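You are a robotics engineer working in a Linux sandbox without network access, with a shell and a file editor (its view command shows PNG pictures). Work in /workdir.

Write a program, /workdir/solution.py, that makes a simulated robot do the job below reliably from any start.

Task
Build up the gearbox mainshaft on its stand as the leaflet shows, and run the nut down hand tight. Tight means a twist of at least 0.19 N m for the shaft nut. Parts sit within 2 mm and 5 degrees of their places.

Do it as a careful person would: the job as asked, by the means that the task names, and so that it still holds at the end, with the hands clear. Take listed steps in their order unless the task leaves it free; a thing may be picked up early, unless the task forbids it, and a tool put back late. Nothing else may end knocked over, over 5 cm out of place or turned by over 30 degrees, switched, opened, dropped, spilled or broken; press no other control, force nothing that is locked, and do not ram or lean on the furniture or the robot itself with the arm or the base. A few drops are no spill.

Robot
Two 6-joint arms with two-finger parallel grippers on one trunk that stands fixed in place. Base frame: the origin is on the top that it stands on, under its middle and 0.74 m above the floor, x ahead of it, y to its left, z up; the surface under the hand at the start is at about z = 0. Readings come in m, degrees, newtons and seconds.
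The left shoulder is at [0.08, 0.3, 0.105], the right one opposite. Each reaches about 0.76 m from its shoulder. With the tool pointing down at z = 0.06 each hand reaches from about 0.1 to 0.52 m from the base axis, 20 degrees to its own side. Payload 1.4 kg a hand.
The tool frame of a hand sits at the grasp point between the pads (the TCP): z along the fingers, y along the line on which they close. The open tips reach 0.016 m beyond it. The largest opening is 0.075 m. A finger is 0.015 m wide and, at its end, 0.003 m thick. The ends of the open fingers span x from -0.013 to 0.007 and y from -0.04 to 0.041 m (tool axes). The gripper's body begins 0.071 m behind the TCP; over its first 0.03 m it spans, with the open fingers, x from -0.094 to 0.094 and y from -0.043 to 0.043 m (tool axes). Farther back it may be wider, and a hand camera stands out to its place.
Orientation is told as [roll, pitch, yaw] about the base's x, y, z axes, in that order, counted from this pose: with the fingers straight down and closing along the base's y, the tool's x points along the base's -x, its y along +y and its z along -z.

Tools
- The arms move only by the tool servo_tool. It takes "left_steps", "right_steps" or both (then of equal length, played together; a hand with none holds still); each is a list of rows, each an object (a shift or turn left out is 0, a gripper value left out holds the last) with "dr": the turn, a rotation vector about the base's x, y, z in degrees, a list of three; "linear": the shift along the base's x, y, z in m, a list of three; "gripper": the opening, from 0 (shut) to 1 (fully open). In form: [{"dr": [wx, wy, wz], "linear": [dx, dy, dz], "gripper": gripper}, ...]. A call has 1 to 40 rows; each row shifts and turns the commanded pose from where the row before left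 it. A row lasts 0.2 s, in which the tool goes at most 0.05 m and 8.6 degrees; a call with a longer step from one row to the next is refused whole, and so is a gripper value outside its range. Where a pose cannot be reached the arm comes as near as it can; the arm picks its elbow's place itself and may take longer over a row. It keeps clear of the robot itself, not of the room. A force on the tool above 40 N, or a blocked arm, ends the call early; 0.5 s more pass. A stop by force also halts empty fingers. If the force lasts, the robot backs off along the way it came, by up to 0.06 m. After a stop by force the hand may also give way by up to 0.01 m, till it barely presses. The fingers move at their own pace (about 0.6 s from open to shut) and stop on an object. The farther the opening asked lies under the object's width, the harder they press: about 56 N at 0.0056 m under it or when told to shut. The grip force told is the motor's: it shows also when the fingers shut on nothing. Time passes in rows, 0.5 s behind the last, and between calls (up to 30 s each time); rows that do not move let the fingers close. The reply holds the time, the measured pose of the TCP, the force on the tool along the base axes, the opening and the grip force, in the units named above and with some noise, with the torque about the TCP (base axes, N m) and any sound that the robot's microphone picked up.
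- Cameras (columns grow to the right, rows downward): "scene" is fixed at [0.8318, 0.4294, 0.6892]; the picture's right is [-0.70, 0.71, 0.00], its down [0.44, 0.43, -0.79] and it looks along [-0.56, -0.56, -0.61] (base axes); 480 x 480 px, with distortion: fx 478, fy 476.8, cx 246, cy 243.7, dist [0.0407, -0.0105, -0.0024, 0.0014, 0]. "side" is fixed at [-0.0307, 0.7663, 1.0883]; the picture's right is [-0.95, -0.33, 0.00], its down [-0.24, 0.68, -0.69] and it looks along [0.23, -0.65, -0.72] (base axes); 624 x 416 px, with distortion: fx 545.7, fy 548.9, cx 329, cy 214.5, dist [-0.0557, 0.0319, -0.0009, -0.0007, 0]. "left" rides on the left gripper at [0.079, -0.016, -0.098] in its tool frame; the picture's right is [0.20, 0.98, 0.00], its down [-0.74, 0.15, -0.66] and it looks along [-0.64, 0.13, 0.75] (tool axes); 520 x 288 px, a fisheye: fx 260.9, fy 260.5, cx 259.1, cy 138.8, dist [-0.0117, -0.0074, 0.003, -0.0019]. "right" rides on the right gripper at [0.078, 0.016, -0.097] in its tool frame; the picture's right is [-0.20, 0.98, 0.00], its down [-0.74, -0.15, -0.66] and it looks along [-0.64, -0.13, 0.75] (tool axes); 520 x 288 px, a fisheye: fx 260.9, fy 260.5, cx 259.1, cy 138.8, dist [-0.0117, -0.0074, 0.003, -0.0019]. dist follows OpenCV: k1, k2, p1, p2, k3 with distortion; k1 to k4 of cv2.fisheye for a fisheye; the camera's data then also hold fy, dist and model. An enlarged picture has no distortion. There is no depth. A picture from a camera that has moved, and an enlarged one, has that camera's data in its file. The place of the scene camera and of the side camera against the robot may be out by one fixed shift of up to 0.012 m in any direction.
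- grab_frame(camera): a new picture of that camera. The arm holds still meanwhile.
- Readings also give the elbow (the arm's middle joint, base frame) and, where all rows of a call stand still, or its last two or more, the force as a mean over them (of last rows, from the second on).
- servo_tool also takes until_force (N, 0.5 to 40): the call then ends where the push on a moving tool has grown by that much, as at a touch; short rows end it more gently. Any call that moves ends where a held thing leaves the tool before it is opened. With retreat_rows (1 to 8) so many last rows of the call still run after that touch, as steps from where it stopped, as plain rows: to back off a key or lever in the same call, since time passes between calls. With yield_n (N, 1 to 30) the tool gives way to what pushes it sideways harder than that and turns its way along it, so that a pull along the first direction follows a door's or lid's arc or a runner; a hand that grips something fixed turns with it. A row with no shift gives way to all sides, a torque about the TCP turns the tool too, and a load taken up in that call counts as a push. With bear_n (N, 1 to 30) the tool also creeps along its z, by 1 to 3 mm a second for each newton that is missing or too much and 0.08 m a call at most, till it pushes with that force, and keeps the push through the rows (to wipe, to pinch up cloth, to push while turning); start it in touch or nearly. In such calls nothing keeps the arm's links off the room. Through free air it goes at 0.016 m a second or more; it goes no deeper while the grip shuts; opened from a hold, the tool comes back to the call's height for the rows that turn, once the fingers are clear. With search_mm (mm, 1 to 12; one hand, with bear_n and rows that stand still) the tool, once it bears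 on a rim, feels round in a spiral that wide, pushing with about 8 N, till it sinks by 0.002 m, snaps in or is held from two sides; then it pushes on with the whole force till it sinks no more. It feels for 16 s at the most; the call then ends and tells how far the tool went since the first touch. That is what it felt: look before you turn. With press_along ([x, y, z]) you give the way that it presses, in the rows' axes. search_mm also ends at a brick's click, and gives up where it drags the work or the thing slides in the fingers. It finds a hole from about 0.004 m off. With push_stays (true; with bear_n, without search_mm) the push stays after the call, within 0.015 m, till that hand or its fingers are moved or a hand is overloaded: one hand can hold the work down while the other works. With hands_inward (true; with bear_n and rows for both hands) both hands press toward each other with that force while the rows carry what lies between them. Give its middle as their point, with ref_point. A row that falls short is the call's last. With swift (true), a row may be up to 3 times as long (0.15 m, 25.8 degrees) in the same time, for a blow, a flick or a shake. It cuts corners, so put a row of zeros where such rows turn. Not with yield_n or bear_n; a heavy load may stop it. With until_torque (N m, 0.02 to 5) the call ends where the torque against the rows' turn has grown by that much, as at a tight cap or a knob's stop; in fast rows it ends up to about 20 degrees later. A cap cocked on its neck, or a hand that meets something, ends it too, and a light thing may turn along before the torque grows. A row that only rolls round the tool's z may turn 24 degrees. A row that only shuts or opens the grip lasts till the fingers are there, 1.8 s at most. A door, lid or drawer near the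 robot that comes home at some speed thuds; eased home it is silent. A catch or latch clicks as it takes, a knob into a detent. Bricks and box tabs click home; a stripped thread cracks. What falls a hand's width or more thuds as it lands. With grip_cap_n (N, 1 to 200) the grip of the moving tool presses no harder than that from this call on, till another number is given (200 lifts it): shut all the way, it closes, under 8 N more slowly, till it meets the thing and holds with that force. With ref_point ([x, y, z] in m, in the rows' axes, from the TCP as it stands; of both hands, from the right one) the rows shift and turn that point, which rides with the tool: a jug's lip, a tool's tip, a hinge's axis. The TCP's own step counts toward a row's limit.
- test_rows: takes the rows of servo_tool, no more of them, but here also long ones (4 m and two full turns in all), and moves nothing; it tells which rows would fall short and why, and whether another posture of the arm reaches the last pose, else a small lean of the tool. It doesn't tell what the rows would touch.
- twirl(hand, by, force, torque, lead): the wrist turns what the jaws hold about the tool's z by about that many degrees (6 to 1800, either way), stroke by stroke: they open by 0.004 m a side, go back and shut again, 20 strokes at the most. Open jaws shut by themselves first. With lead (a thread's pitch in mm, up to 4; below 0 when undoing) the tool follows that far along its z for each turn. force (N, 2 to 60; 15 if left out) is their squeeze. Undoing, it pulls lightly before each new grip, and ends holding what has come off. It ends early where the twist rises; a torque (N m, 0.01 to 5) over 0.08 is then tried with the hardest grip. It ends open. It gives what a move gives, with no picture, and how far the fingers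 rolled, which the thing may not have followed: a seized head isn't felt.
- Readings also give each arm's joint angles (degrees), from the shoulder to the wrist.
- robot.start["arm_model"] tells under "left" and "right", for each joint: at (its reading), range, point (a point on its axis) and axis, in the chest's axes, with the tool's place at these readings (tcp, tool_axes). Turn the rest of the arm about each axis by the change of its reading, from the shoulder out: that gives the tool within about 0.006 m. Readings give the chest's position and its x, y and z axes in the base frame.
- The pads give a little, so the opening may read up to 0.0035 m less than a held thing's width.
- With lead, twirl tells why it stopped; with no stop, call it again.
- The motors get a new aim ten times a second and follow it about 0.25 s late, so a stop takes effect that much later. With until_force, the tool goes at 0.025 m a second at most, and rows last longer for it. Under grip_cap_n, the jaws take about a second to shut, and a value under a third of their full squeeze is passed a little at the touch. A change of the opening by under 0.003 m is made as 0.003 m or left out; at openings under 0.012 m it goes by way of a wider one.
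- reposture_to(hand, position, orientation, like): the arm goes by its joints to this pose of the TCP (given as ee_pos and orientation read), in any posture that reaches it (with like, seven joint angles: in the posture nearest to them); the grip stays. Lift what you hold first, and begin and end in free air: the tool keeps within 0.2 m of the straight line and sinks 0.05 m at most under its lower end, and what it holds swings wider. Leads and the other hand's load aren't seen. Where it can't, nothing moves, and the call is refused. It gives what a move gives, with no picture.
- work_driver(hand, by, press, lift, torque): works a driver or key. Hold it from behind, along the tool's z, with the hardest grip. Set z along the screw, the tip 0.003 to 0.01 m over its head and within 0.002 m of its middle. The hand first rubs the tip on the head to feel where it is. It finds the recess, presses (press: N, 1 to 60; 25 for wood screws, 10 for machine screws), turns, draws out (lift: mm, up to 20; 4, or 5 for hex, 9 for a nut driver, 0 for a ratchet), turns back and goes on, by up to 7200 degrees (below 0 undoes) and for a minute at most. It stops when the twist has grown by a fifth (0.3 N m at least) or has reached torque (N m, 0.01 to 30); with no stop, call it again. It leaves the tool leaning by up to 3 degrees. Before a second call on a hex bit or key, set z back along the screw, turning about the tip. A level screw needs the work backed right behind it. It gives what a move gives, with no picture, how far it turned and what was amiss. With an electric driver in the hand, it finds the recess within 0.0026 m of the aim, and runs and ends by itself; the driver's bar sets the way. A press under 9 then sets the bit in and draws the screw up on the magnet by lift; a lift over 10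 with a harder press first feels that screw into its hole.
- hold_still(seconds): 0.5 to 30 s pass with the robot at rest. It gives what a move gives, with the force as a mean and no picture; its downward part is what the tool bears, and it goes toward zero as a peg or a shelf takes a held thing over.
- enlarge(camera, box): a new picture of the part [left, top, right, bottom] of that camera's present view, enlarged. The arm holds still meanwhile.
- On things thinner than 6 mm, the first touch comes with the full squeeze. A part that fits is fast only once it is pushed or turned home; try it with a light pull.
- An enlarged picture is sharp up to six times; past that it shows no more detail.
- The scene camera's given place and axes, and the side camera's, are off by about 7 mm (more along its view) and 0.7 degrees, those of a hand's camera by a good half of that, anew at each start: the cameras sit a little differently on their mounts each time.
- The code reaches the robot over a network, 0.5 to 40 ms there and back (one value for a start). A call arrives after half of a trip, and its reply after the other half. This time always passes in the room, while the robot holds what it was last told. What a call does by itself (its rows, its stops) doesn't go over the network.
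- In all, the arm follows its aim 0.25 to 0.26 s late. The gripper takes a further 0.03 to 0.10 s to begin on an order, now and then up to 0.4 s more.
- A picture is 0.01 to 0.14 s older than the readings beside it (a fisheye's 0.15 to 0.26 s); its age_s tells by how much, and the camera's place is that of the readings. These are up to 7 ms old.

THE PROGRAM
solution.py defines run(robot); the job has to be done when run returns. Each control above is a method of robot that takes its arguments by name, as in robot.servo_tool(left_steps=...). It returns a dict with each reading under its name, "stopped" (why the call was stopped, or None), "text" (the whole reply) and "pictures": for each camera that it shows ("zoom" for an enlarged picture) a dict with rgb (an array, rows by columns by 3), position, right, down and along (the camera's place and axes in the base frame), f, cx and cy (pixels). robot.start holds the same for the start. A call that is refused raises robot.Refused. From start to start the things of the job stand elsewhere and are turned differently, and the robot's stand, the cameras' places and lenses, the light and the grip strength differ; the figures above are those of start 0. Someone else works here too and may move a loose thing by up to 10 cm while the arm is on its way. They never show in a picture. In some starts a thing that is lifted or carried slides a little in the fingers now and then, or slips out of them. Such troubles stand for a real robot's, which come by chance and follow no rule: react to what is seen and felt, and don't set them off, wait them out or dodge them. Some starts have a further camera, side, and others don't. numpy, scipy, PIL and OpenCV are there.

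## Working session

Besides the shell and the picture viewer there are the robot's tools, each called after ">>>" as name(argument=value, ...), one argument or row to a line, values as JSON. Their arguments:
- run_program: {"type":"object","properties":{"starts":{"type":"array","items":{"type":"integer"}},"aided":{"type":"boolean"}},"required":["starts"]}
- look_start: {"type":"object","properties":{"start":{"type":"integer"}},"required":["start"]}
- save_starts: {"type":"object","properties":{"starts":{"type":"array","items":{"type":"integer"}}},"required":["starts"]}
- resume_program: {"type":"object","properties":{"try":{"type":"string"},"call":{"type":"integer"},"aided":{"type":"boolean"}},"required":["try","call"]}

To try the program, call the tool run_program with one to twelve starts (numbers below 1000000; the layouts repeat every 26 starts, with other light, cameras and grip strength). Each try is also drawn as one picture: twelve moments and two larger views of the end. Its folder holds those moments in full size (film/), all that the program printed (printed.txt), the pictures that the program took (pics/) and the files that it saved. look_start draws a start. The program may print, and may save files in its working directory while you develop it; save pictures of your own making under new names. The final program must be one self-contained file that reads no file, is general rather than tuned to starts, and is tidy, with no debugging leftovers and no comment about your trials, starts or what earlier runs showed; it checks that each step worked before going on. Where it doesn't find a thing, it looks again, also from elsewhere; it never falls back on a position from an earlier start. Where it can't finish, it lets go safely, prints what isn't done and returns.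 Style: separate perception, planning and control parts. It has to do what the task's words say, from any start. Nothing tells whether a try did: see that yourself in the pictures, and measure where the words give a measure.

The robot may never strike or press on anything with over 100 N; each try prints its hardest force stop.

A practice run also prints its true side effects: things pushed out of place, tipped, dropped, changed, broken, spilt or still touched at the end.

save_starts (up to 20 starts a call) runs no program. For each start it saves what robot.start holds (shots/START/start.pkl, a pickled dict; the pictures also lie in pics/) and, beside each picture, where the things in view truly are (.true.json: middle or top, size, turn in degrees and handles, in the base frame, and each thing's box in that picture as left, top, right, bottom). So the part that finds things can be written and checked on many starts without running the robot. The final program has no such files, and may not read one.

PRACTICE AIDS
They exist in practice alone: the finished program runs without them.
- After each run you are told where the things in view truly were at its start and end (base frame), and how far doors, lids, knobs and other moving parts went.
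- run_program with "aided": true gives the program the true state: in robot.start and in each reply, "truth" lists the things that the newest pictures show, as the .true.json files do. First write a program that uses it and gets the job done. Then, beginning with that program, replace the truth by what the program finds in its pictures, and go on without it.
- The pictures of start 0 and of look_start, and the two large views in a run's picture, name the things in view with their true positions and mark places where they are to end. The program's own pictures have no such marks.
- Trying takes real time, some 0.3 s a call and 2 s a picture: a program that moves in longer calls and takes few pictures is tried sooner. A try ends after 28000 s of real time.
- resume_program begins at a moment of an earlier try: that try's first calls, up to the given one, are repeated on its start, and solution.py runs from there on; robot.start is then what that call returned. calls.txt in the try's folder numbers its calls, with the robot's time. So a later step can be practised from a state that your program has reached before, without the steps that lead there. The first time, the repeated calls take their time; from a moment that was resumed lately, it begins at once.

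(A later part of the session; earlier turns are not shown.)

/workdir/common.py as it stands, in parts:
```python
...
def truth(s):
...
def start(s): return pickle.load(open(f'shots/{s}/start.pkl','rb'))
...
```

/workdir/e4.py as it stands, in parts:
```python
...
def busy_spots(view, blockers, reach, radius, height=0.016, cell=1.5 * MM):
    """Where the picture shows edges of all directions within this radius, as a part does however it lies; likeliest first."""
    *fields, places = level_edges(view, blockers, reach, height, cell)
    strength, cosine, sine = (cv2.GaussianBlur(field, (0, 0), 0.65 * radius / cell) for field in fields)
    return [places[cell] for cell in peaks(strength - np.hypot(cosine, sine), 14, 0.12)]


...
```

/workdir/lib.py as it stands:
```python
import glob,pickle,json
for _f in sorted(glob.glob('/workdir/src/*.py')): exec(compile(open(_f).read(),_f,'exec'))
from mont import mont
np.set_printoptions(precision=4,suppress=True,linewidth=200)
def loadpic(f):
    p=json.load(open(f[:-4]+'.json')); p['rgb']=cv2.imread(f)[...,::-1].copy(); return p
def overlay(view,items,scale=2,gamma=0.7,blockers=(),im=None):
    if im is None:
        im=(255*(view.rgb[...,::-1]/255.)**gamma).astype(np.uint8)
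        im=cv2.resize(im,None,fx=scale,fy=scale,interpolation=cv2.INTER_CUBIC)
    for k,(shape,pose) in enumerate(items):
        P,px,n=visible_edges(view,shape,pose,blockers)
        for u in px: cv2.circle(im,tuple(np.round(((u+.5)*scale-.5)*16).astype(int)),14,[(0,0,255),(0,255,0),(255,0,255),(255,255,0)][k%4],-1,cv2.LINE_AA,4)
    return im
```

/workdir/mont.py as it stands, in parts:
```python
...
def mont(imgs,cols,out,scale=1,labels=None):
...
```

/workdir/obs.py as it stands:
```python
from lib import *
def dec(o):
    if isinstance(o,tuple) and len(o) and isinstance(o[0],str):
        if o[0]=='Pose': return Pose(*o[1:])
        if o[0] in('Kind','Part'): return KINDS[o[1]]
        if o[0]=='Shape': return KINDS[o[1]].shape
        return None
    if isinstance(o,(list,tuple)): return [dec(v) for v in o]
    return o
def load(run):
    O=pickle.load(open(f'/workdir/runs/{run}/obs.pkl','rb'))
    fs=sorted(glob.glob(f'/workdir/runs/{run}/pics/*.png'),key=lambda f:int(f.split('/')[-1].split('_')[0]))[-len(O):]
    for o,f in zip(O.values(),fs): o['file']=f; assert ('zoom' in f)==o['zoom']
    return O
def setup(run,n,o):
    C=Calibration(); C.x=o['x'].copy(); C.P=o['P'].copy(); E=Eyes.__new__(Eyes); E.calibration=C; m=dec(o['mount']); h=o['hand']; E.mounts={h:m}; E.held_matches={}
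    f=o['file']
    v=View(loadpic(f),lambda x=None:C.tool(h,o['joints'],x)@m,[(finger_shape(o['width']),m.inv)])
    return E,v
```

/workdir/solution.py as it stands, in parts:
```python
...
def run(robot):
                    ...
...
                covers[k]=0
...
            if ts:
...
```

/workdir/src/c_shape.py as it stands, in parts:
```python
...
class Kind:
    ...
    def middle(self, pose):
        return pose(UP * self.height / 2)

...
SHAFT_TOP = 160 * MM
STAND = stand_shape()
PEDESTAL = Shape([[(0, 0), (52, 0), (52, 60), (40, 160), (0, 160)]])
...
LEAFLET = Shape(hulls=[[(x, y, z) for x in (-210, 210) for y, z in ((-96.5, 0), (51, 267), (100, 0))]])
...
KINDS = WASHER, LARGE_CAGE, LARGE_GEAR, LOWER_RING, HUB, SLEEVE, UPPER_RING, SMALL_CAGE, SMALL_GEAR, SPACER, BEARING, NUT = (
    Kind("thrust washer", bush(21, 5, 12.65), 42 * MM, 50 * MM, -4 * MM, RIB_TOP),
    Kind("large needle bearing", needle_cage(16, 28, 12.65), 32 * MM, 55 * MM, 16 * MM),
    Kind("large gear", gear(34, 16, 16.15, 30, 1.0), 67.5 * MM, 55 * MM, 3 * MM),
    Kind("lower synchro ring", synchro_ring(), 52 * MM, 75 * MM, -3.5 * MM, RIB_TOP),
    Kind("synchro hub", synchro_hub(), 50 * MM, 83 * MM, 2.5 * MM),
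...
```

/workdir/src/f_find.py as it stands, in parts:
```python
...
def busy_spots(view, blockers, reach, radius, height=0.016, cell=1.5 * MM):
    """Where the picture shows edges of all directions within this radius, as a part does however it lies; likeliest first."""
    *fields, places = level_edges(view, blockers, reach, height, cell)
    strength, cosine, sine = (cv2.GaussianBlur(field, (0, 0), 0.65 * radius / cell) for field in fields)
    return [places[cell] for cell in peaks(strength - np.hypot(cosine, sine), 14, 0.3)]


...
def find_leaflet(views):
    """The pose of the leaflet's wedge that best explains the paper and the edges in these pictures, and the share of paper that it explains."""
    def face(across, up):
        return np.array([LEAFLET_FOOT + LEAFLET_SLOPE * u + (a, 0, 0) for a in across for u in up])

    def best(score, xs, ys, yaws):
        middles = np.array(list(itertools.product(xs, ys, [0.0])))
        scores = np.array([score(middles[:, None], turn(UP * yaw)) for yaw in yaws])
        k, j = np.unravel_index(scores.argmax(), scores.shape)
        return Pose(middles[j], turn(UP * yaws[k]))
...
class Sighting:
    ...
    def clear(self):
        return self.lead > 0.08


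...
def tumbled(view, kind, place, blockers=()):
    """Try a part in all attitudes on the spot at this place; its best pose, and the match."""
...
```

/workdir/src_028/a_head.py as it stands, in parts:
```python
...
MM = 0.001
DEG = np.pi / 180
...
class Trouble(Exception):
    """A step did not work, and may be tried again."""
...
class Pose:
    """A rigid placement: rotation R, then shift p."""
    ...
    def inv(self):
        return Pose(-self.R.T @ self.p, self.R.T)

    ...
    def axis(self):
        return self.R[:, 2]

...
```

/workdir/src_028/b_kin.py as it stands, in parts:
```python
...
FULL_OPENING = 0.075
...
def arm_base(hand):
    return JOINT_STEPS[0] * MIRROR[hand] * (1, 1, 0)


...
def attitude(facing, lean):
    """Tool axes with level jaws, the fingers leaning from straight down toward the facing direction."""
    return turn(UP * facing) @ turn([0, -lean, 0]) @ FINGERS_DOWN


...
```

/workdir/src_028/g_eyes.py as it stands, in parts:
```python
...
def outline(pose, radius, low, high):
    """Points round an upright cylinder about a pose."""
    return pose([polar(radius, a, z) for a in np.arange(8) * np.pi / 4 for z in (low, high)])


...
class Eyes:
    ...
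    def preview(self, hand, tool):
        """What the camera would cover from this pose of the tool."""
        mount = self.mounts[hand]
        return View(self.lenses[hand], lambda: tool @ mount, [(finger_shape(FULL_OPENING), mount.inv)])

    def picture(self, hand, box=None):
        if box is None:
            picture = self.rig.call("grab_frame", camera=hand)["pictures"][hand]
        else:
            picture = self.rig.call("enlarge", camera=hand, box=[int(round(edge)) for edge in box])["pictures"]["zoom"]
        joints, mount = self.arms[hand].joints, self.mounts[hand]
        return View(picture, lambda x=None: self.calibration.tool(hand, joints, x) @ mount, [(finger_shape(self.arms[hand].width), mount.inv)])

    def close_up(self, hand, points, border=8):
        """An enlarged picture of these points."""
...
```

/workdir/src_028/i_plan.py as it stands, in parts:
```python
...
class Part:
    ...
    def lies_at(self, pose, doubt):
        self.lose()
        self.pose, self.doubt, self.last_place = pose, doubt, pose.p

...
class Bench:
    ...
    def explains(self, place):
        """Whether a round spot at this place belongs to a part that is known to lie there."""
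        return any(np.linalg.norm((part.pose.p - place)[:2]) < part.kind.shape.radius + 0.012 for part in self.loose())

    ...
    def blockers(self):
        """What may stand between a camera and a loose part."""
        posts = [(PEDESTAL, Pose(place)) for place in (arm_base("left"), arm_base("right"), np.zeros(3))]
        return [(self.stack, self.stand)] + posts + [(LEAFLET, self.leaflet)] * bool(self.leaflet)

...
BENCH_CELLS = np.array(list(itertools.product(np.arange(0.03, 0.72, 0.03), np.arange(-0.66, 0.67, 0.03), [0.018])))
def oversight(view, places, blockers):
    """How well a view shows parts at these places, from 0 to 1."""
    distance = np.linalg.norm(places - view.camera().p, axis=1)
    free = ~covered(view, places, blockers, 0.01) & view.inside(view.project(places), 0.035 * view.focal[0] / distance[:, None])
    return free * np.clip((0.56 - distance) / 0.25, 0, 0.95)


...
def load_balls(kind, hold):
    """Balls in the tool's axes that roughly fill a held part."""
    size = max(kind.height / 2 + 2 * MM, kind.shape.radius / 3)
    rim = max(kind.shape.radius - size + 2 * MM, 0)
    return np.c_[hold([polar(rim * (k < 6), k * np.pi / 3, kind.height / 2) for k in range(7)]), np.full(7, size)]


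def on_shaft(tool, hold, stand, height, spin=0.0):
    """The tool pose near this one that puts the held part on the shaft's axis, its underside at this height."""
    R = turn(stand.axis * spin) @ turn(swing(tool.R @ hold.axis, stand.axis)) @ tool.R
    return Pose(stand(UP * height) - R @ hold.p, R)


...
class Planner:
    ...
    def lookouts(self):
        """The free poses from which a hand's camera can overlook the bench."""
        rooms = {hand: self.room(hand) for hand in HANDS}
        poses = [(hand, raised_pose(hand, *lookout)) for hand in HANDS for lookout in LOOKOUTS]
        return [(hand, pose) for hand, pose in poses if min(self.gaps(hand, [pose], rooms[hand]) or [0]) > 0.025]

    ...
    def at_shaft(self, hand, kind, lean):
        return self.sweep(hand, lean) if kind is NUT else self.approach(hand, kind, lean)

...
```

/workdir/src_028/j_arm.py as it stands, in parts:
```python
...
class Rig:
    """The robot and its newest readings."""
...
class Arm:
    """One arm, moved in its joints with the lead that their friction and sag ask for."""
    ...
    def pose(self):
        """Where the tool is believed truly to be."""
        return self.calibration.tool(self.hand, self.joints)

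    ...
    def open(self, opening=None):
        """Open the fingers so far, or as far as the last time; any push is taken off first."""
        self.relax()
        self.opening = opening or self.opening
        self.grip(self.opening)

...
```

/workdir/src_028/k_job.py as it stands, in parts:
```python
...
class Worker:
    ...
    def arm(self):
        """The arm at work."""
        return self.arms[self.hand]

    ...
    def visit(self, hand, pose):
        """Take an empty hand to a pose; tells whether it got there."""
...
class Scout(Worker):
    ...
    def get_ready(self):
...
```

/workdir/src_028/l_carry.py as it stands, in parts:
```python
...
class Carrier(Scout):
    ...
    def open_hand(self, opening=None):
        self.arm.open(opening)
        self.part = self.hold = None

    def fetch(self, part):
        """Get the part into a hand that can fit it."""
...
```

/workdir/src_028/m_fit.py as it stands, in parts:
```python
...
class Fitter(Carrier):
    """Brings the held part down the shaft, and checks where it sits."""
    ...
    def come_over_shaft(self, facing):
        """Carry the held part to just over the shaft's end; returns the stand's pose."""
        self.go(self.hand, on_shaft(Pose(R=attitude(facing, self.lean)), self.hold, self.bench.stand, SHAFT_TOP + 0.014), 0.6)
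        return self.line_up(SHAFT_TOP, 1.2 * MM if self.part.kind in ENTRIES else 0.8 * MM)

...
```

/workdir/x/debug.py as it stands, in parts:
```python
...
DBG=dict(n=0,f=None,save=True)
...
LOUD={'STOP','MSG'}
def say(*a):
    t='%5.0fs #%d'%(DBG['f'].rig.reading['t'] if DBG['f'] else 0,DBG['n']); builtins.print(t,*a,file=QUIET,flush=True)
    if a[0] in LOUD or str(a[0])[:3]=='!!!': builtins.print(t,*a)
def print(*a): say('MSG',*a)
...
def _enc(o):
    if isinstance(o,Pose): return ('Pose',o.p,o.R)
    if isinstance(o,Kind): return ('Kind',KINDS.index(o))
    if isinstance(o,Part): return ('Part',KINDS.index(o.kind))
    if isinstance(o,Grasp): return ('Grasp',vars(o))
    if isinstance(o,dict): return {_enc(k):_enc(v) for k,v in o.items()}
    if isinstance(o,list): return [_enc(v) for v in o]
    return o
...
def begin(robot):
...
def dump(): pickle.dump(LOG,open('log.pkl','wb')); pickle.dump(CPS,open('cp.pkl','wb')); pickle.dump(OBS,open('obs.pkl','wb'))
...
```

View /workdir/v/a.png

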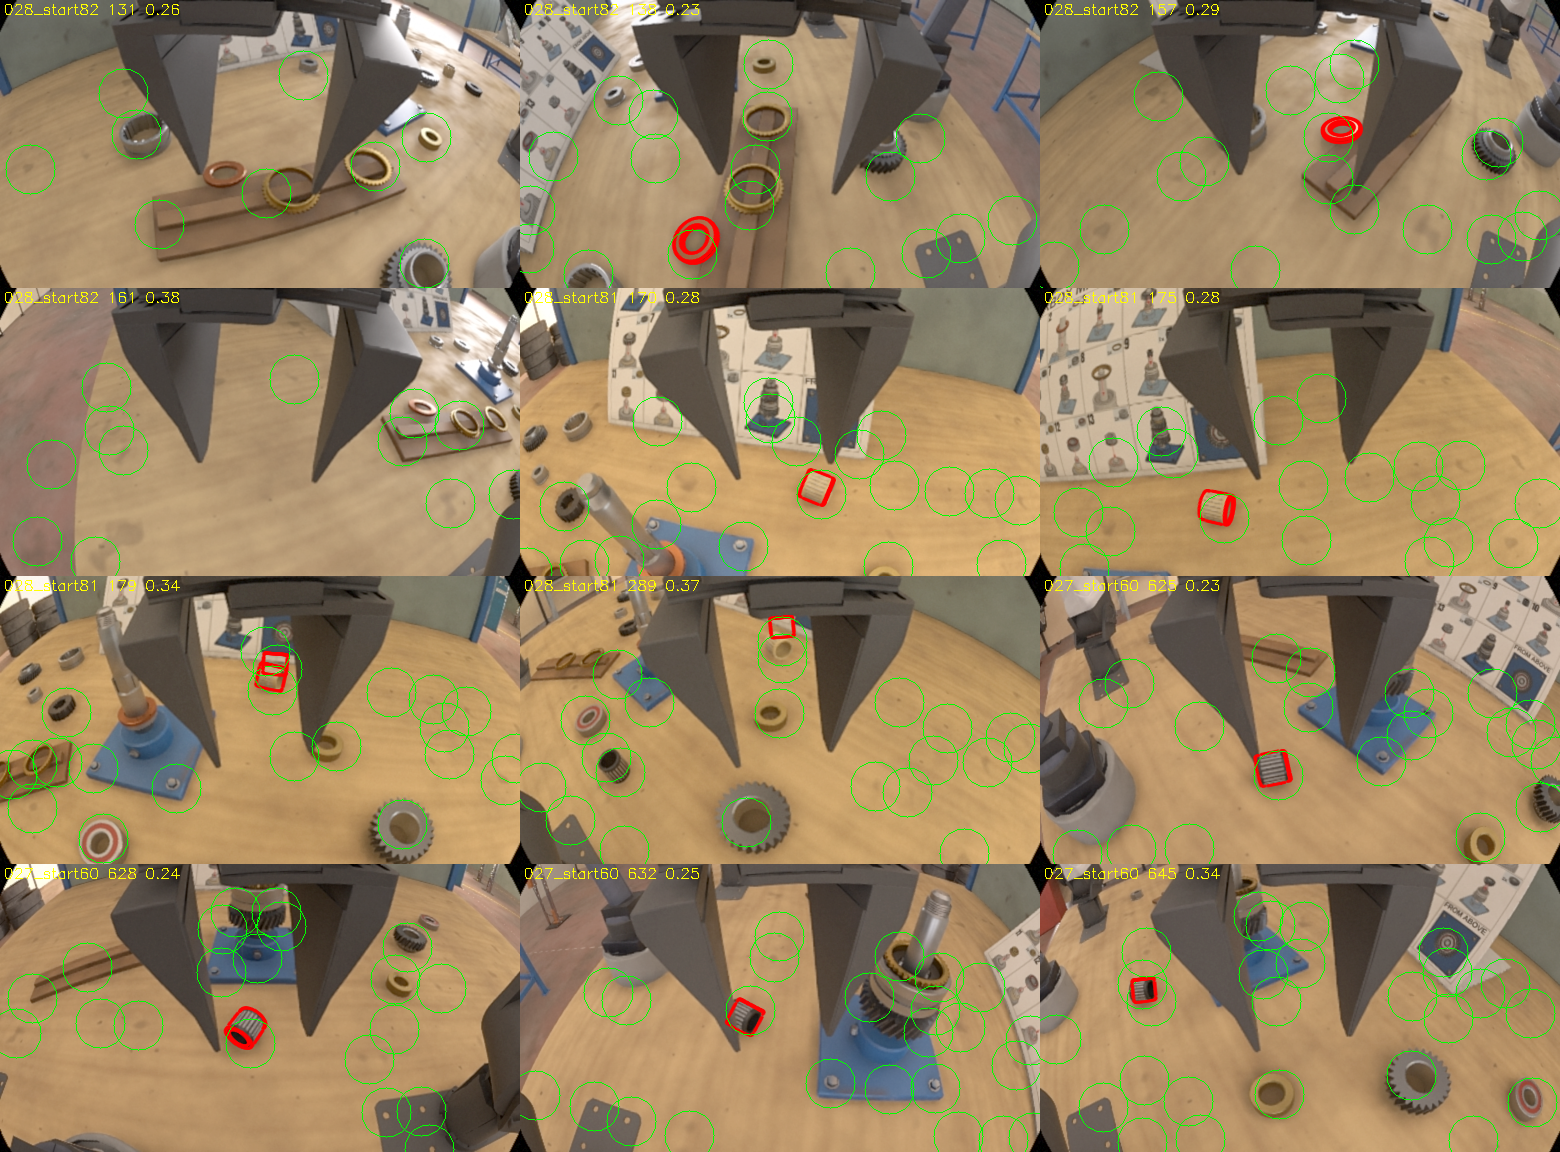

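```bash
cd /workdir && python3 - <<'E'
import json,glob
f=sorted(glob.glob('shots/0/**/*.true.json',recursive=True))[0]; print(f); t=json.load(open(f)); print(json.dumps(t)[:900])
E
cat common.py | head -30
cat > x/inject.py <<'E'
INJ=dict(armed=None,rng=np.random.default_rng(int(abs(hash(time.time()))%2**31)),done={},p=1.0,most=1)
_rows=Arm.rows
def rows_(self,aims,pace):
    rows,poses=_rows(self,aims,pace)
    if INJ['armed'] is not None:
        k=min(INJ['armed'],len(rows)-1); rows[k]['gripper']=min(1.0,self.opening/FULL_OPENING); INJ['armed']=None
        return rows[:k+2],poses[:k+2]
    return rows,poses
Arm.rows=rows_
_cos=Fitter.come_over_shaft
def cos_(self,facing):
    kind=self.part.kind
    if INJ['done'].get(kind,0)<INJ['most']:
        INJ['done'][kind]=INJ['done'].get(kind,0)+1
        if INJ['rng'].random()<INJ['p']:
            way=self.planner.way(self.hand,on_shaft(Pose(R=attitude(facing,self.lean)),self.hold,self.bench.stand,SHAFT_TOP+0.014),load_balls(kind,self.hold))
            n=len(_rows(self.arm,way,0.6)[0]); INJ['armed']=int(INJ['rng'].integers(2,max(3,min(9,n-3))))
            self.arm.run(way,0.6); say('DROP',kind.name,self.arm.pose.p/MM)
            raise Trouble('injected drop')
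    return _cos(self,facing)
Fitter.come_over_shaft=cos_
E
cat > x/drops.py <<'E'
DATA=[]; TR={}
_call2=Rig.call
def call2(self,control,**kw):
    r=_call2(self,control,**kw)
    if 'truth' in r and r.get('pictures'): TR['last']=r['truth']
    return r
Rig.call=call2
def pack(v,F):
    c=v.camera(); return dict(n=v.num,cam=(c.p,c.R),truth=TR.get('last'))
def run(robot):
    F=begin(robot); DBG['save']=False
    try:
        F.get_ready()
        for kind in [KINDS[i] for i in INJ['rng'].permutation(12)]:
            part=F.bench.parts[kind]
            try:
                for _ in range(2):
                    try: F.fetch(part); break
                    except Changed: pass
                a=F.planner.at_shaft(F.hand,kind,F.lean); F.come_over_shaft(a.first if kind is NUT else a.facing)
            except Trouble as t: say('T',t)
            if F.part is None: continue
            at=F.arm.pose.p*(1,1,0); F.open_hand(FULL_OPENING)
            rec=dict(kind=KINDS.index(kind),at=at,fall=F.arm.pose.p[2],looks=[],stand=_enc(F.bench.stand),board=_enc(F.bench.board),leaflet=_enc(F.bench.leaflet),
                     loose=[(KINDS.index(p.kind),_enc(p.pose)) for p in F.bench.loose()]); DATA.append(rec)
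            need=np.exp(-np.linalg.norm(BENCH_CELLS-at,axis=1)/0.06); lookouts,blockers=F.planner.lookouts(),F.bench.blockers()
            covers=np.array([oversight(F.eyes.preview(h,p),BENCH_CELLS,blockers) for h,p in lookouts]); best=(0,None)
            for look in range(3):
                k=(covers@need/[1+2*np.linalg.norm(p.p-F.arms[h].pose.p) for h,p in lookouts]).argmax()
                if F.visit(*lookouts[k]):
                    need=need*(1-.7*covers[k]); v=F.eyes.picture(F.hand); L=dict(wide=pack(v,F),close=[]); rec['looks'].append(L)
                    known=[(p.kind.shape,p.pose) for p in F.bench.loose()]
                    S=[p for p in busy_spots(v,blockers+known,0.42,kind.shape.radius)[:9] if not F.bench.explains(p)]
                    for p in sorted(S,key=lambda p:np.linalg.norm(p-at))[:3]:
                        c=F.eyes.close_up(F.hand,outline(Pose(p),kind.shape.radius+0.02,-0.018,2*kind.shape.radius-0.012),4); L['close'].append(dict(place=p,**pack(c,F)))
                covers[k]=0
            ts=[t for L in rec['looks'] for t in (L['wide']['truth'] or []) if t['name'] in kind.name]
            ts=[t for t in ts if not any(np.linalg.norm((np.array(t['middle'] if 'middle' in t else t['centre'])-p.pose.p)[:2])<.015 for p in F.bench.loose())]
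            if ts:
                c=np.array(ts[-1]['middle'] if 'middle' in ts[-1] else ts[-1]['centre']); rec['true']=ts[-1]; part.lies_at(Pose((*c[:2],max(0,c[2]-kind.height/2))),.005)
            say('LANDED',kind.name,ts[-1:] )
    finally: dump(); pickle.dump(DATA,open('data.pkl','wb')); builtins.print('cpu %.0f drops %d'%(time.process_time(),len(DATA)))
LOUD.clear()
E
sed -i 's/np.hypot(cosine, sine), 14, 0.12)/np.hypot(cosine, sine), 14, 0.3)/' src/f_find.py
python3 build.py x/debug.py x/inject.py x/drops.py
```

```text
shots/0/pics/000_left.true.json
{"time_s": 0.0, "things": [{"name": "thrust washer", "centre": [0.238, 0.092, 0.019], "size": [0.042, 0.042, 0.005], "yaw": -89.0, "tilt": 0, "foot_top_z": [0.016, 0.021]}, {"name": "large needle bearing", "centre": [0.383, -0.3, 0.014], "size": [0.032, 0.032, 0.028], "yaw": 83.0, "tilt": 0, "foot_top_z": [0.0, 0.028]}, {"name": "large gear", "centre": [0.467, 0.248, 0.014], "size": [0.067, 0.067, 0.028], "yaw": 52.0, "tilt": 0, "foot_top_z": [0.0, 0.028], "box": [165, 68, 237, 138]}, {"name": "synchro ring", "centre": [0.24, 0.007, 0.02], "size": [0.052, 0.052, 0.008], "yaw": -89.0, "tilt": 0, "foot_top_z": [0.016, 0.024]}, {"name": "synchro hub", "centre": [0.148, -0.418, 0.008], "size": [0.05, 0.05, 0.016], "yaw": 106.0, "tilt": 0, "foot_top_z": [0.0, 0.016]}, {"name": "selector sleeve", "centre": [0.389, 0.028, 0.012], "size": [0.06, 0.06, 0.024], "yaw": 173.0, "tilt": 0, "foot_top_z
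import json,pickle,numpy as np,cv2,glob
def truth(s):
    d={}
    for c in ['scene','side','left','right']:
        try: t=json.load(open(f'shots/{s}/pics/000_{c}.true.json'))
        except: continue
        for th in t['things']:
            n=th['name']
            if n=='synchro ring': n+=' up' if th['tilt']>90 else ' down'
            d[n]=th
    return d
def start(s): return pickle.load(open(f'shots/{s}/start.pkl','rb'))
def project(p,P):
    P=np.atleast_2d(np.asarray(P,float))
    R=np.array([p['right'],p['down'],p['along']],float)
    X=(P-np.asarray(p['position']))@R.T
    fy=p.get('fy',p['f'])
    m=p.get('model')
    if m=='fisheye':
        r=np.hypot(X[:,0],X[:,1]); th=np.arctan2(r,X[:,2]); k=p['dist']
        td=th*(1+k[0]*th**2+k[1]*th**4+k[2]*th**6+k[3]*th**8)
        x=X[:,0]/np.maximum(r,1e-12)*td; y=X[:,1]/np.maximum(r,1e-12)*td
    else:
        x=X[:,0]/X[:,2]; y=X[:,1]/X[:,2]
        if m=='radial':
            k=p['dist']; r2=x*x+y*y; g=1+k[0]*r2+k[1]*r2**2+k[4]*r2**3
            x,y=x*g+2*k[2]*x*y+k[3]*(r2+2*x*x), y*g+k[2]*(r2+2*y*y)+2*k[3]*x*y
    return np.c_[p['f']*x+p['cx'],fy*y+p['cy']]
def ortho(p,z=0,x0=-0.05,x1=0.65,y0=-0.7,y1=0.7,res=0.002):
    xs=np.arange(x1,x0,-res); ys=np.arange(y1,y0,-res)
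2672 lines
```

```bash
cd /workdir && grep -n "truth" x/aided.py x/*.py | head -8; python3 -c "
import pickle; s=pickle.load(open('shots/0/start.pkl','rb')); print(s.keys())"
```

```text
x/aided.py:12:    for t in robot.start['truth']:
x/aided.py:12:    for t in robot.start['truth']:
x/drops.py:5:    if 'truth' in r and r.get('pictures'): TR['last']=r['truth']
x/drops.py:9:    c=v.camera(); return dict(n=v.num,cam=(c.p,c.R),truth=TR.get('last'))
x/drops.py:37:            ts=[t for L in rec['looks'] for t in (L['wide']['truth'] or []) if t['name'] in kind.name]
x/stand.py:8:    rig=Rig(robot); T={t['name']:t for t in robot.start['truth']}
x/stand.py:12:    cyl=[(*t['centre'][:2],t['size'][0]/2,t['centre'][2]+t['size'][2]/2) for t in robot.start['truth'] if t['size'][0]<.1]+[(*S[:2],.02,.162),(*S[:2],.035,.05),(*S[:2],.085,.015)]
dict_keys(['stopped', 'text', 't', 'left_ee_pos', 'left_orientation', 'left_contact_force', 'left_wrist_torque', 'left_width', 'left_grasp_force', 'left_joint angles', 'left_elbow', 'right_ee_pos', 'right_orientation', 'right_contact_force', 'right_wrist_torque', 'right_width', 'right_grasp_force', 'right_joint angles', 'right_elbow', 'chest position', 'chest axes', 'pictures', 'arm_model'])
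```

>>> run_program(
  starts=[104,107,108,111,114,116,118,122],
  aided=true,
)

```text
start 104: the program ran to its end; ended at 564 s after 641 calls; force stops 0; side effects: none; picture: runs/029_start104/film.png
truly, at the start (base frame, m): thrust washer middle [0.238, 0.092, 0.019], turned -89.0 degrees; large needle bearing middle [0.383, -0.3, 0.014], turned 83.0 degrees; large gear middle [0.467, 0.248, 0.014], turned 52.0 degrees; synchro ring middle [0.24, 0.007, 0.02], turned -89.0 degrees; synchro hub middle [0.148, -0.418, 0.008], turned 106.0 degrees; selector sleeve middle [0.389, 0.028, 0.012], turned 173.0 degrees; synchro ring middle [0.242, -0.078, 0.02], turned -89.0 degrees; small needle bearing middle [0.417, -0.136, 0.013], turned -39.0 degrees; small gear middle [0.402, -0.405, 0.013], turned -116.0 degrees; spacer middle [0.258, -0.319, 0.006], turned -91.0 degrees; ball bearing middle [0.167, -0.312, 0.007], turned 134.0 degrees; shaft nut middle [0.121, 0.077, 0.008], turned -107.0 degrees; leaflet middle [0.61, -0.203, 0.133], turned -100.0 degrees; parts board middle [0.24, 0.007, 0.008], turned -89.0 degrees
truly, at the end (base frame, m): thrust washer middle [0.284, 0.057, 0.007], turned -96.0 degrees; large needle bearing middle [0.46, -0.298, 0.014], turned 80.0 degrees; large gear middle [0.207, -0.151, 0.014], turned -26.0 degrees; synchro ring middle [0.298, -0.015, 0.008], turned -102.0 degrees; synchro hub middle [0.243, -0.378, 0.008], turned 118.0 degrees; selector sleeve middle [0.4, -0.018, 0.012], turned 167.0 degrees; synchro ring middle [0.338, -0.099, 0.004], turned 7.0 degrees; small needle bearing middle [0.38, -0.163, 0.014], turned -60.0 degrees; small gear middle [0.401, -0.381, 0.013], turned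 -112.0 degrees; spacer middle [0.265, -0.309, 0.006], turned -84.0 degrees; ball bearing middle [0.161, -0.054, 0.007], turned -111.0 degrees; shaft nut middle [0.176, 0.055, 0.008], turned -116.0 degrees; leaflet middle [0.61, -0.203, 0.133], turned -100.0 degrees; parts board middle [0.24, 0.008, 0.008], turned -88.0 degrees
cpu 71 drops 12

start 107: the program ran to its end; ended at 509 s after 601 calls; force stops 0; side effects: none; picture: runs/029_start107/film.png
truly, at the start (base frame, m): thrust washer middle [0.143, 0.182, 0.019], turned -58.0 degrees; large needle bearing middle [0.44, -0.184, 0.014], turned 103.0 degrees; large gear middle [0.436, 0.337, 0.014], turned 103.0 degrees; synchro ring middle [0.188, 0.11, 0.02], turned -58.0 degrees; synchro hub middle [0.338, 0.095, 0.008], turned -54.0 degrees; selector sleeve middle [0.483, 0.21, 0.012], turned -93.0 degrees; synchro ring middle [0.233, 0.037, 0.02], turned -58.0 degrees; small needle bearing middle [0.168, -0.207, 0.013], turned -87.0 degrees; small gear middle [0.225, -0.351, 0.013], turned -59.0 degrees; spacer middle [0.324, -0.287, 0.006], turned -122.0 degrees; ball bearing middle [0.175, -0.104, 0.007], turned 159.0 degrees; shaft nut middle [0.364, 0.216, 0.008], turned -150.0 degrees; leaflet middle [0.594, -0.071, 0.133], turned -93.0 degrees; parts board middle [0.188, 0.11, 0.008], turned -58.0 degrees
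truly, at the end (base frame, m): thrust washer middle [0.204, 0.196, 0.003], turned -59.0 degrees; large needle bearing middle [0.413, -0.151, 0.014], turned 109.0 degrees; large gear middle [0.414, 0.28, 0.014], turned 93.0 degrees; synchro ring middle [0.195, 0.098, 0.02], turned -61.0 degrees; synchro hub middle [0.329, 0.063, 0.008], turned -59.0 degrees; selector sleeve middle [0.44, 0.095, 0.012], turned -113.0 degrees; synchro ring middle [0.28, 0.03, 0.009], turned -74.0 degrees; small needle bearing middle [0.152, -0.159, 0.014], turned -134.0 degrees; small gear middle [0.255, -0.309, 0.013], turned -39.0 degrees; spacer middle [0.335, -0.283, 0.006], turned 102.0 degrees; ball bearing middle [0.176, -0.103, 0.007], turned 159.0 degrees; shaft nut middle [0.392, 0.099, 0.008], turned 173.0 degrees; parts board middle [0.188, 0.11, 0.008], turned -58.0 degrees
cpu 61 drops 12

start 108: the program crashed; ended at 286 s after 290 calls; force stops 0; side effects: none; picture: runs/029_start108/film.png
truly, at the start (base frame, m): thrust washer middle [0.247, 0.209, 0.019], turned -103.0 degrees; large needle bearing middle [0.306, -0.423, 0.014], turned 39.0 degrees; large gear middle [0.093, 0.084, 0.014], turned 97.0 degrees; synchro ring middle [0.228, 0.126, 0.02], turned -103.0 degrees; synchro hub middle [0.229, -0.428, 0.008], turned -142.0 degrees; selector sleeve middle [0.376, 0.226, 0.012], turned -164.0 degrees; synchro ring middle [0.208, 0.043, 0.02], turned -103.0 degrees; small needle bearing middle [0.399, -0.401, 0.013], turned -5.0 degrees; small gear middle [0.307, -0.28, 0.013], turned -111.0 degrees; spacer middle [0.199, -0.099, 0.006], turned -64.0 degrees; ball bearing middle [0.421, -0.168, 0.007], turned -79.0 degrees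; shaft nut middle [0.437, -0.065, 0.008], turned 152.0 degrees; parts board middle [0.228, 0.126, 0.008], turned -103.0 degrees; leaflet middle [0.586, -0.021, 0.133], turned -90.0 degrees
truly, at the end (base frame, m): 
cpu 54 drops 4
Traceback (most recent call last):
  File "solution.py", line 2648, in run
    a=F.planner.at_shaft(F.hand,kind,F.lean); F.come_over_shaft(a.first if kind is NUT else a.facing)
                                     ^^^^^^
  File "solution.py", line 2107, in lean
    return np.arctan2(-self.hold.axis[0], -self.hold.axis[2])
                       ^^^^^^^^^^^^^^
AttributeError: 'NoneType' object has no attribute 'axis'

start 111: the program ran to its end; ended at 567 s after 640 calls; force stops 0; side effects: none; picture: runs/029_start111/film.png
truly, at the start (base frame, m): thrust washer middle [0.233, 0.128, 0.019], turned -119.0 degrees; large needle bearing middle [0.391, -0.244, 0.014], turned -27.0 degrees; large gear middle [0.407, -0.009, 0.014], turned -42.0 degrees; synchro ring middle [0.192, 0.053, 0.02], turned -119.0 degrees; synchro hub middle [0.423, -0.131, 0.008], turned 164.0 degrees; selector sleeve middle [0.421, 0.215, 0.012], turned -155.0 degrees; synchro ring middle [0.152, -0.022, 0.02], turned -119.0 degrees; small needle bearing middle [0.379, -0.433, 0.013], turned -137.0 degrees; small gear middle [0.258, -0.255, 0.013], turned -106.0 degrees; spacer middle [0.101, -0.182, 0.006], turned 97.0 degrees; ball bearing middle [0.25, -0.344, 0.007], turned 65.0 degrees; shaft nut middle [0.421, 0.074, 0.008], turned -92.0 degrees; leaflet middle [0.575, -0.059, 0.133], turned -91.0 degrees; parts board middle [0.192, 0.053, 0.008], turned -119.0 degrees
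truly, at the end (base frame, m): thrust washer middle [0.287, 0.048, 0.003], turned -130.0 degrees; large needle bearing middle [0.462, -0.215, 0.016], turned 8.0 degrees; large gear middle [0.388, -0.018, 0.014], turned -31.0 degrees; synchro ring middle [0.258, -0.002, 0.004], turned -128.0 degrees; synchro hub middle [0.389, -0.145, 0.008], turned 164.0 degrees; selector sleeve middle [0.437, 0.089, 0.012], turned -174.0 degrees; synchro ring middle [0.215, -0.078, 0.006], turned -133.0 degrees; small needle bearing middle [0.435, -0.326, 0.014], turned -73.0 degrees; small gear middle [0.255, -0.232, 0.013], turned -101.0 degrees; spacer middle [0.33, -0.237, 0.006], turned 64.0 degrees; ball bearing middle [0.279, -0.301, 0.007], turned 82.0 degrees; shaft nut middle [0.442, 0.085, 0.008], turned -93.0 degrees; parts board middle [0.192, 0.053, 0.008], turned -119.0 degrees; leaflet middle [0.575, -0.059, 0.133], turned -91.0 degrees
cpu 81 drops 11

start 114: the program ran to its end; ended at 540 s after 623 calls; force stops 0; side effects: none; picture: runs/029_start114/film.png
truly, at the start (base frame, m): thrust washer middle [0.164, 0.204, 0.019], turned -85.0 degrees; large needle bearing middle [0.27, -0.304, 0.014], turned 94.0 degrees; large gear middle [0.394, 0.244, 0.014], turned 20.0 degrees; synchro ring middle [0.171, 0.119, 0.02], turned -85.0 degrees; synchro hub middle [0.296, 0.099, 0.008], turned -15.0 degrees; selector sleeve middle [0.393, 0.031, 0.012], turned -15.0 degrees; synchro ring middle [0.178, 0.034, 0.02], turned -85.0 degrees; small needle bearing middle [0.193, -0.041, 0.013], turned 169.0 degrees; small gear middle [0.231, -0.181, 0.013], turned -53.0 degrees; spacer middle [0.086, -0.107, 0.006], turned 145.0 degrees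; ball bearing middle [0.343, -0.418, 0.007], turned -66.0 degrees; shaft nut middle [0.24, 0.358, 0.008], turned -7.0 degrees; leaflet middle [0.572, -0.069, 0.133], turned -86.0 degrees; parts board middle [0.171, 0.119, 0.008], turned -85.0 degrees
truly, at the end (base frame, m): 
cpu 76 drops 12

start 116: the program ran to its end; ended at 489 s after 561 calls; force stops 0; side effects: none; picture: runs/029_start116/film.png
truly, at the start (base frame, m): thrust washer middle [0.171, 0.085, 0.019], turned -104.0 degrees; large needle bearing middle [0.433, -0.291, 0.014], turned 102.0 degrees; large gear middle [0.416, -0.021, 0.014], turned 101.0 degrees; synchro ring middle [0.149, 0.003, 0.02], turned -104.0 degrees; synchro hub middle [0.303, -0.365, 0.008], turned 134.0 degrees; selector sleeve middle [0.359, 0.14, 0.012], turned 56.0 degrees; synchro ring middle [0.128, -0.079, 0.02], turned -104.0 degrees; small needle bearing middle [0.281, -0.546, 0.013], turned -149.0 degrees; small gear middle [0.262, -0.463, 0.013], turned -104.0 degrees; spacer middle [0.379, -0.471, 0.006], turned -50.0 degrees; ball bearing middle [0.08, -0.455, 0.007], turned -142.0 degrees; shaft nut middle [0.262, 0.226, 0.008], turned -61.0 degrees; leaflet middle [0.617, -0.184, 0.133], turned -99.0 degrees; parts board middle [0.149, 0.003, 0.008], turned -104.0 degrees
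truly, at the end (base frame, m): thrust washer middle [0.257, 0.007, 0.003], turned -124.0 degrees; large needle bearing middle [0.312, -0.253, 0.024], turned 63.0 degrees; large gear middle [0.393, -0.08, 0.014], turned 96.0 degrees; synchro ring middle [0.263, -0.087, 0.004], turned -132.0 degrees; synchro hub middle [0.302, -0.364, 0.008], turned 133.0 degrees; selector sleeve middle [0.349, 0.024, 0.012], turned 52.0 degrees; synchro ring middle [0.2, -0.099, 0.004], turned -117.0 degrees; small needle bearing middle [0.341, -0.461, 0.013], turned -133.0 degrees; small gear middle [0.28, 0.221, 0.021], turned 57.0 degrees; spacer middle [0.387, -0.314, 0.006], turned -24.0 degrees; ball bearing middle [0.155, -0.48, 0.007], turned -113.0 degrees; shaft nut middle [0.257, 0.225, 0.008], turned -62.0 degrees; parts board middle [0.15, 0.003, 0.008], turned -104.0 degrees; leaflet middle [0.617, -0.184, 0.133], turned -99.0 degrees
cpu 65 drops 10

start 118: the program ran to its end; ended at 549 s after 640 calls; force stops 0; side effects: none; picture: runs/029_start118/film.png
truly, at the start (base frame, m): thrust washer middle [0.253, 0.225, 0.019], turned -65.0 degrees; large needle bearing middle [0.158, -0.079, 0.014], turned 55.0 degrees; large gear middle [0.29, -0.263, 0.014], turned 99.0 degrees; synchro ring middle [0.288, 0.148, 0.02], turned -65.0 degrees; synchro hub middle [0.412, -0.383, 0.008], turned 97.0 degrees; selector sleeve middle [0.505, 0.223, 0.012], turned -68.0 degrees; synchro ring middle [0.323, 0.07, 0.02], turned -65.0 degrees; small needle bearing middle [0.45, -0.105, 0.013], turned 165.0 degrees; small gear middle [0.267, -0.357, 0.013], turned -100.0 degrees; spacer middle [0.084, -0.169, 0.006], turned -20.0 degrees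; ball bearing middle [0.164, -0.447, 0.007], turned -120.0 degrees; shaft nut middle [0.138, 0.136, 0.008], turned 41.0 degrees; parts board middle [0.288, 0.148, 0.008], turned -65.0 degrees; leaflet middle [0.606, -0.049, 0.133], turned -86.0 degrees
truly, at the end (base frame, m): 
cpu 69 drops 12

start 122: the program ran to its end; ended at 498 s after 596 calls; force stops 0; side effects: none; picture: runs/029_start122/film.png
truly, at the start (base frame, m): thrust washer middle [0.125, 0.093, 0.019], turned -79.0 degrees; large needle bearing middle [0.422, -0.113, 0.014], turned 49.0 degrees; large gear middle [0.326, -0.026, 0.014], turned 6.0 degrees; synchro ring middle [0.142, 0.009, 0.02], turned -79.0 degrees; synchro hub middle [0.42, -0.186, 0.008], turned -74.0 degrees; selector sleeve middle [0.42, 0.117, 0.012], turned -59.0 degrees; synchro ring middle [0.159, -0.074, 0.02], turned -79.0 degrees; small needle bearing middle [0.298, -0.316, 0.013], turned -160.0 degrees; small gear middle [0.24, -0.4, 0.013], turned -69.0 degrees; spacer middle [0.256, -0.532, 0.006], turned -83.0 degrees; ball bearing middle [0.194, -0.294, 0.007], turned 28.0 degrees; shaft nut middle [0.31, 0.322, 0.008], turned -69.0 degrees; leaflet middle [0.613, -0.068, 0.133], turned -80.0 degrees; parts board middle [0.142, 0.009, 0.008], turned -79.0 degrees
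truly, at the end (base frame, m): thrust washer middle [0.173, 0.08, 0.008], turned -82.0 degrees; large needle bearing middle [0.381, -0.138, 0.014], turned -175.0 degrees; large gear middle [0.318, -0.035, 0.014], turned 6.0 degrees; synchro ring middle [0.186, 0.0, 0.01], turned -87.0 degrees; synchro hub middle [0.389, -0.211, 0.008], turned -121.0 degrees; selector sleeve middle [0.389, -0.016, 0.012], turned -63.0 degrees; synchro ring middle [0.199, -0.094, 0.009], turned -105.0 degrees; small needle bearing middle [0.418, -0.265, 0.013], turned -30.0 degrees; small gear middle [0.25, -0.387, 0.013], turned -64.0 degrees; spacer middle [0.332, -0.45, 0.006], turned -62.0 degrees; ball bearing middle [0.205, -0.284, 0.007], turned 34.0 degrees; shaft nut middle [0.242, 0.004, 0.008], turned -150.0 degrees; parts board middle [0.142, 0.009, 0.008], turned -79.0 degrees; leaflet middle [0.613, -0.068, 0.133], turned -80.0 degrees
cpu 71 drops 12
```

```bash
cd /workdir && cat > t49.py <<'E'
from obs import *
import collections
cnt=collections.Counter()
for run in sorted(glob.glob('runs/029_*')):
    D=pickle.load(open(run+'/data.pkl','rb')); row=[]
    for r in D:
        k=KINDS[r['kind']]; t=r.get('true')
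        if not t: row.append(f'{k.name}:NONE'); cnt['none']+=1; continue
        tilt=t['tilt']; norm=180 if k in (UPPER_RING,) else 0
        st='flat' if min(tilt,180-tilt)<3 else 'side' if abs(tilt-90)<10 else 'lean'
        if t['foot_top_z'][0]>.003 and st=='flat': st='raised'
        cnt[st]+=1
        if st!='flat' or (not k.reversible): row.append(f"{k.name[:14]}:{tilt}/z{t['foot_top_z'][0]*1000:.0f}/h{r['fall']*1000:.0f}")
    print(run[5:],len(D),' '.join(row))
print(cnt)
E
python3 t49.py; grep -h "MSG\| T " runs/029_*/trace.txt | grep -v injected | cut -c1-160; python3 -c "
from common import truth
print({k:v['tilt'] for k,v in truth(0).items()})"
```

```text
029_start104 12 shaft nut:0/z0/h99 thrust washer:14/z-1/h91 small gear:180/z0/h119 lower synchro :9/z-1/h121 upper synchro :0/z0/h179 small needle b:90/z0/h148 large gear:0/z0/h150
029_start107 12 upper synchro :167/z-2/h128 small gear:180/z0/h127 lower synchro :0/z16/h103 small needle b:90/z-6/h115 shaft nut:0/z0/h160 large gear:0/z0/h113
029_start108 4 large needle b:90/z-6/h136 selector sleeve:NONE
029_start111 11 upper synchro :174/z-1/h199 selector sleeve:NONE small gear:180/z0/h114 lower synchro :0/z0/h169 large gear:0/z0/h171 small needle b:90/z-6/h124 large needle b:90/z-6/h183
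029_start114 12 shaft nut:0/z0/h123 upper synchro :166/z12/h157 small gear:NONE large gear:NONE selector sleeve:NONE small needle bearing:NONE large needle bearing:NONE ball bearing:NONE spacer:NONE thrust washer:NONE synchro hub:NONE lower synchro ring:NONE
029_start116 10 large needle b:180/z10/h193 small gear:NONE lower synchro ring:NONE large gear:NONE thrust washer:NONE spacer:NONE upper synchro :180/z0/h127
029_start118 12 large needle b:90/z-4/h137 small gear:NONE lower synchro ring:NONE thrust washer:NONE spacer:NONE large gear:NONE shaft nut:NONE synchro hub:NONE upper synchro ring:NONE selector sleeve:NONE
029_start122 12 shaft nut:0/z0/h136 thrust washer:15/z0/h96 small gear:180/z0/h100 lower synchro :14/z-1/h117 upper synchro :166/z-1/h148 large gear:0/z0/h170
Counter({'flat': 43, 'none': 26, 'lean': 8, 'side': 6, 'raised': 2})
  216s #215 T the fingers did not close on the shaft nut
  332s #370 T the fingers did not close on the synchro hub
  350s #388 T the fingers did not close on the shaft nut
  236s #238 T the right hand was stopped (stopped in row 8 (right hand): the held thing left the tool; the commanded pose is now the measured one)
{'thrust washer': 0, 'large needle bearing': 0, 'large gear': 0, 'synchro ring down': 0, 'synchro hub': 0, 'selector sleeve': 0, 'synchro ring up': 180, 'small needle bearing': 0, 'small gear': 180, 'spacer': 0, 'ball bearing': 0, 'shaft nut': 0, 'leaflet': 0, 'parts board': 0}
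```

```bash
cd /workdir && cat > drp.py <<'E'
from obs import *
import re
END={}
def cases():
    out=[]
    for run in sorted(glob.glob('runs/029_*')):
        run=run[5:]; D=pickle.load(open(f'runs/{run}/data.pkl','rb')); O=load(run)
        for r in D:
            k=KINDS[r['kind']]; t=r.get('true')
            bl=[(STAND,dec(r['stand']))]+[(PEDESTAL, Pose(place)) for place in (arm_base("left"), arm_base("right"), np.zeros(3))]+([(LEAFLET,dec(r['leaflet']))] if r['leaflet'] else [])
            for L in r['looks']:
                for c in L['close']:
                    out.append(dict(run=run,kind=k,true=t,place=c['place'],n=c['n'],wide=L['wide']['n'],bl=bl,O=O,rec=r,
                        hit=None if not t else np.linalg.norm((c['place']-t['centre'])[:2])<k.shape.radius+.012))
    return out
def view_of(c,key='n'): return setup(c['run'],c[key],c['O'][c[key]])[1]
E
cat > t50.py <<'E'
from drp import *
import time,sys
from multiprocessing import Pool
C=[c for c in cases() if c['true']]
C=[c for i,c in enumerate(C) if (c['hit'] and (min(c['true']['tilt'],180-c['true']['tilt'])>3 or i%2)) or (not c['hit'] and i%3==0)]
def f(i):
    c=C[i]; v=view_of(c); pose,m=tumbled(v,c['kind'],c['place'],c['bl']); return pose.p,pose.R,m
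if __name__=='__main__':
    t=time.time(); R=Pool(2).map(f,range(len(C))); print(len(C),time.time()-t)
    good,bad,junk=[],[],[]
    for i,(c,(p,Rm,m)) in enumerate(zip(C,R)):
        k=c['kind']; pose=Pose(p,Rm); t=c['true']; tilt=np.arccos(np.clip(pose.axis[2],-1,1))/DEG; tt=180-t['tilt'] if k in(UPPER_RING,SMALL_GEAR) else t['tilt']
        e=abs(tilt-tt) if not k.reversible else abs(min(tilt,180-tilt)-min(tt,180-tt))
        ok=c['hit'] and e<8 and np.linalg.norm((k.middle(pose)-t['centre'])[:2])<.014
        (good if ok else bad if c['hit'] else junk).append((m,i,pose,e,(k.middle(pose)[2]-t['centre'][2])/MM))
    for name,L in (('good',good),('bad',bad),('junk',junk)): print(name,len(L),np.round(np.percentile([x[0] for x in L],[0,5,25,50,75,95,100]),2))
    print('tilt err',np.percentile([x[3] for x in good],[50,90,100]),'z err',np.percentile([x[4] for x in good],[0,10,50,90,100]))
    ims=[];lab=[]
    for m,i,pose,e,_ in sorted(good,key=lambda x:x[0])[:6]+sorted(bad,key=lambda x:-x[0])[:12]+sorted(junk,key=lambda x:-x[0])[:12]:
        v=view_of(C[i]); im=overlay(v,[(C[i]['kind'].shape,v.camera().inv@pose)],1)[::-1,::-1]; ims.append(cv2.resize(im,(260,260),interpolation=cv2.INTER_AREA)); lab.append('%d %s %s %.2f'%(i,'hit' if C[i]['hit'] else 'junk',C[i]['kind'].name[:11],m))
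    mont(ims,6,'v/a.png',labels=lab)
E
OMP_NUM_THREADS=1 OPENBLAS_NUM_THREADS=1 python3 t50.py
```

```text
175 114.3768196105957
good 84 [0.25 0.36 0.49 0.55 0.63 0.75 0.78]
bad 15 [0.14 0.15 0.18 0.19 0.24 0.33 0.36]
junk 76 [0.01 0.08 0.19 0.27 0.4  0.55 0.65]
tilt err [0.4096 0.8698 5.0199] z err [-11.554   -1.3737  -0.1334   1.002    3.9968]
```

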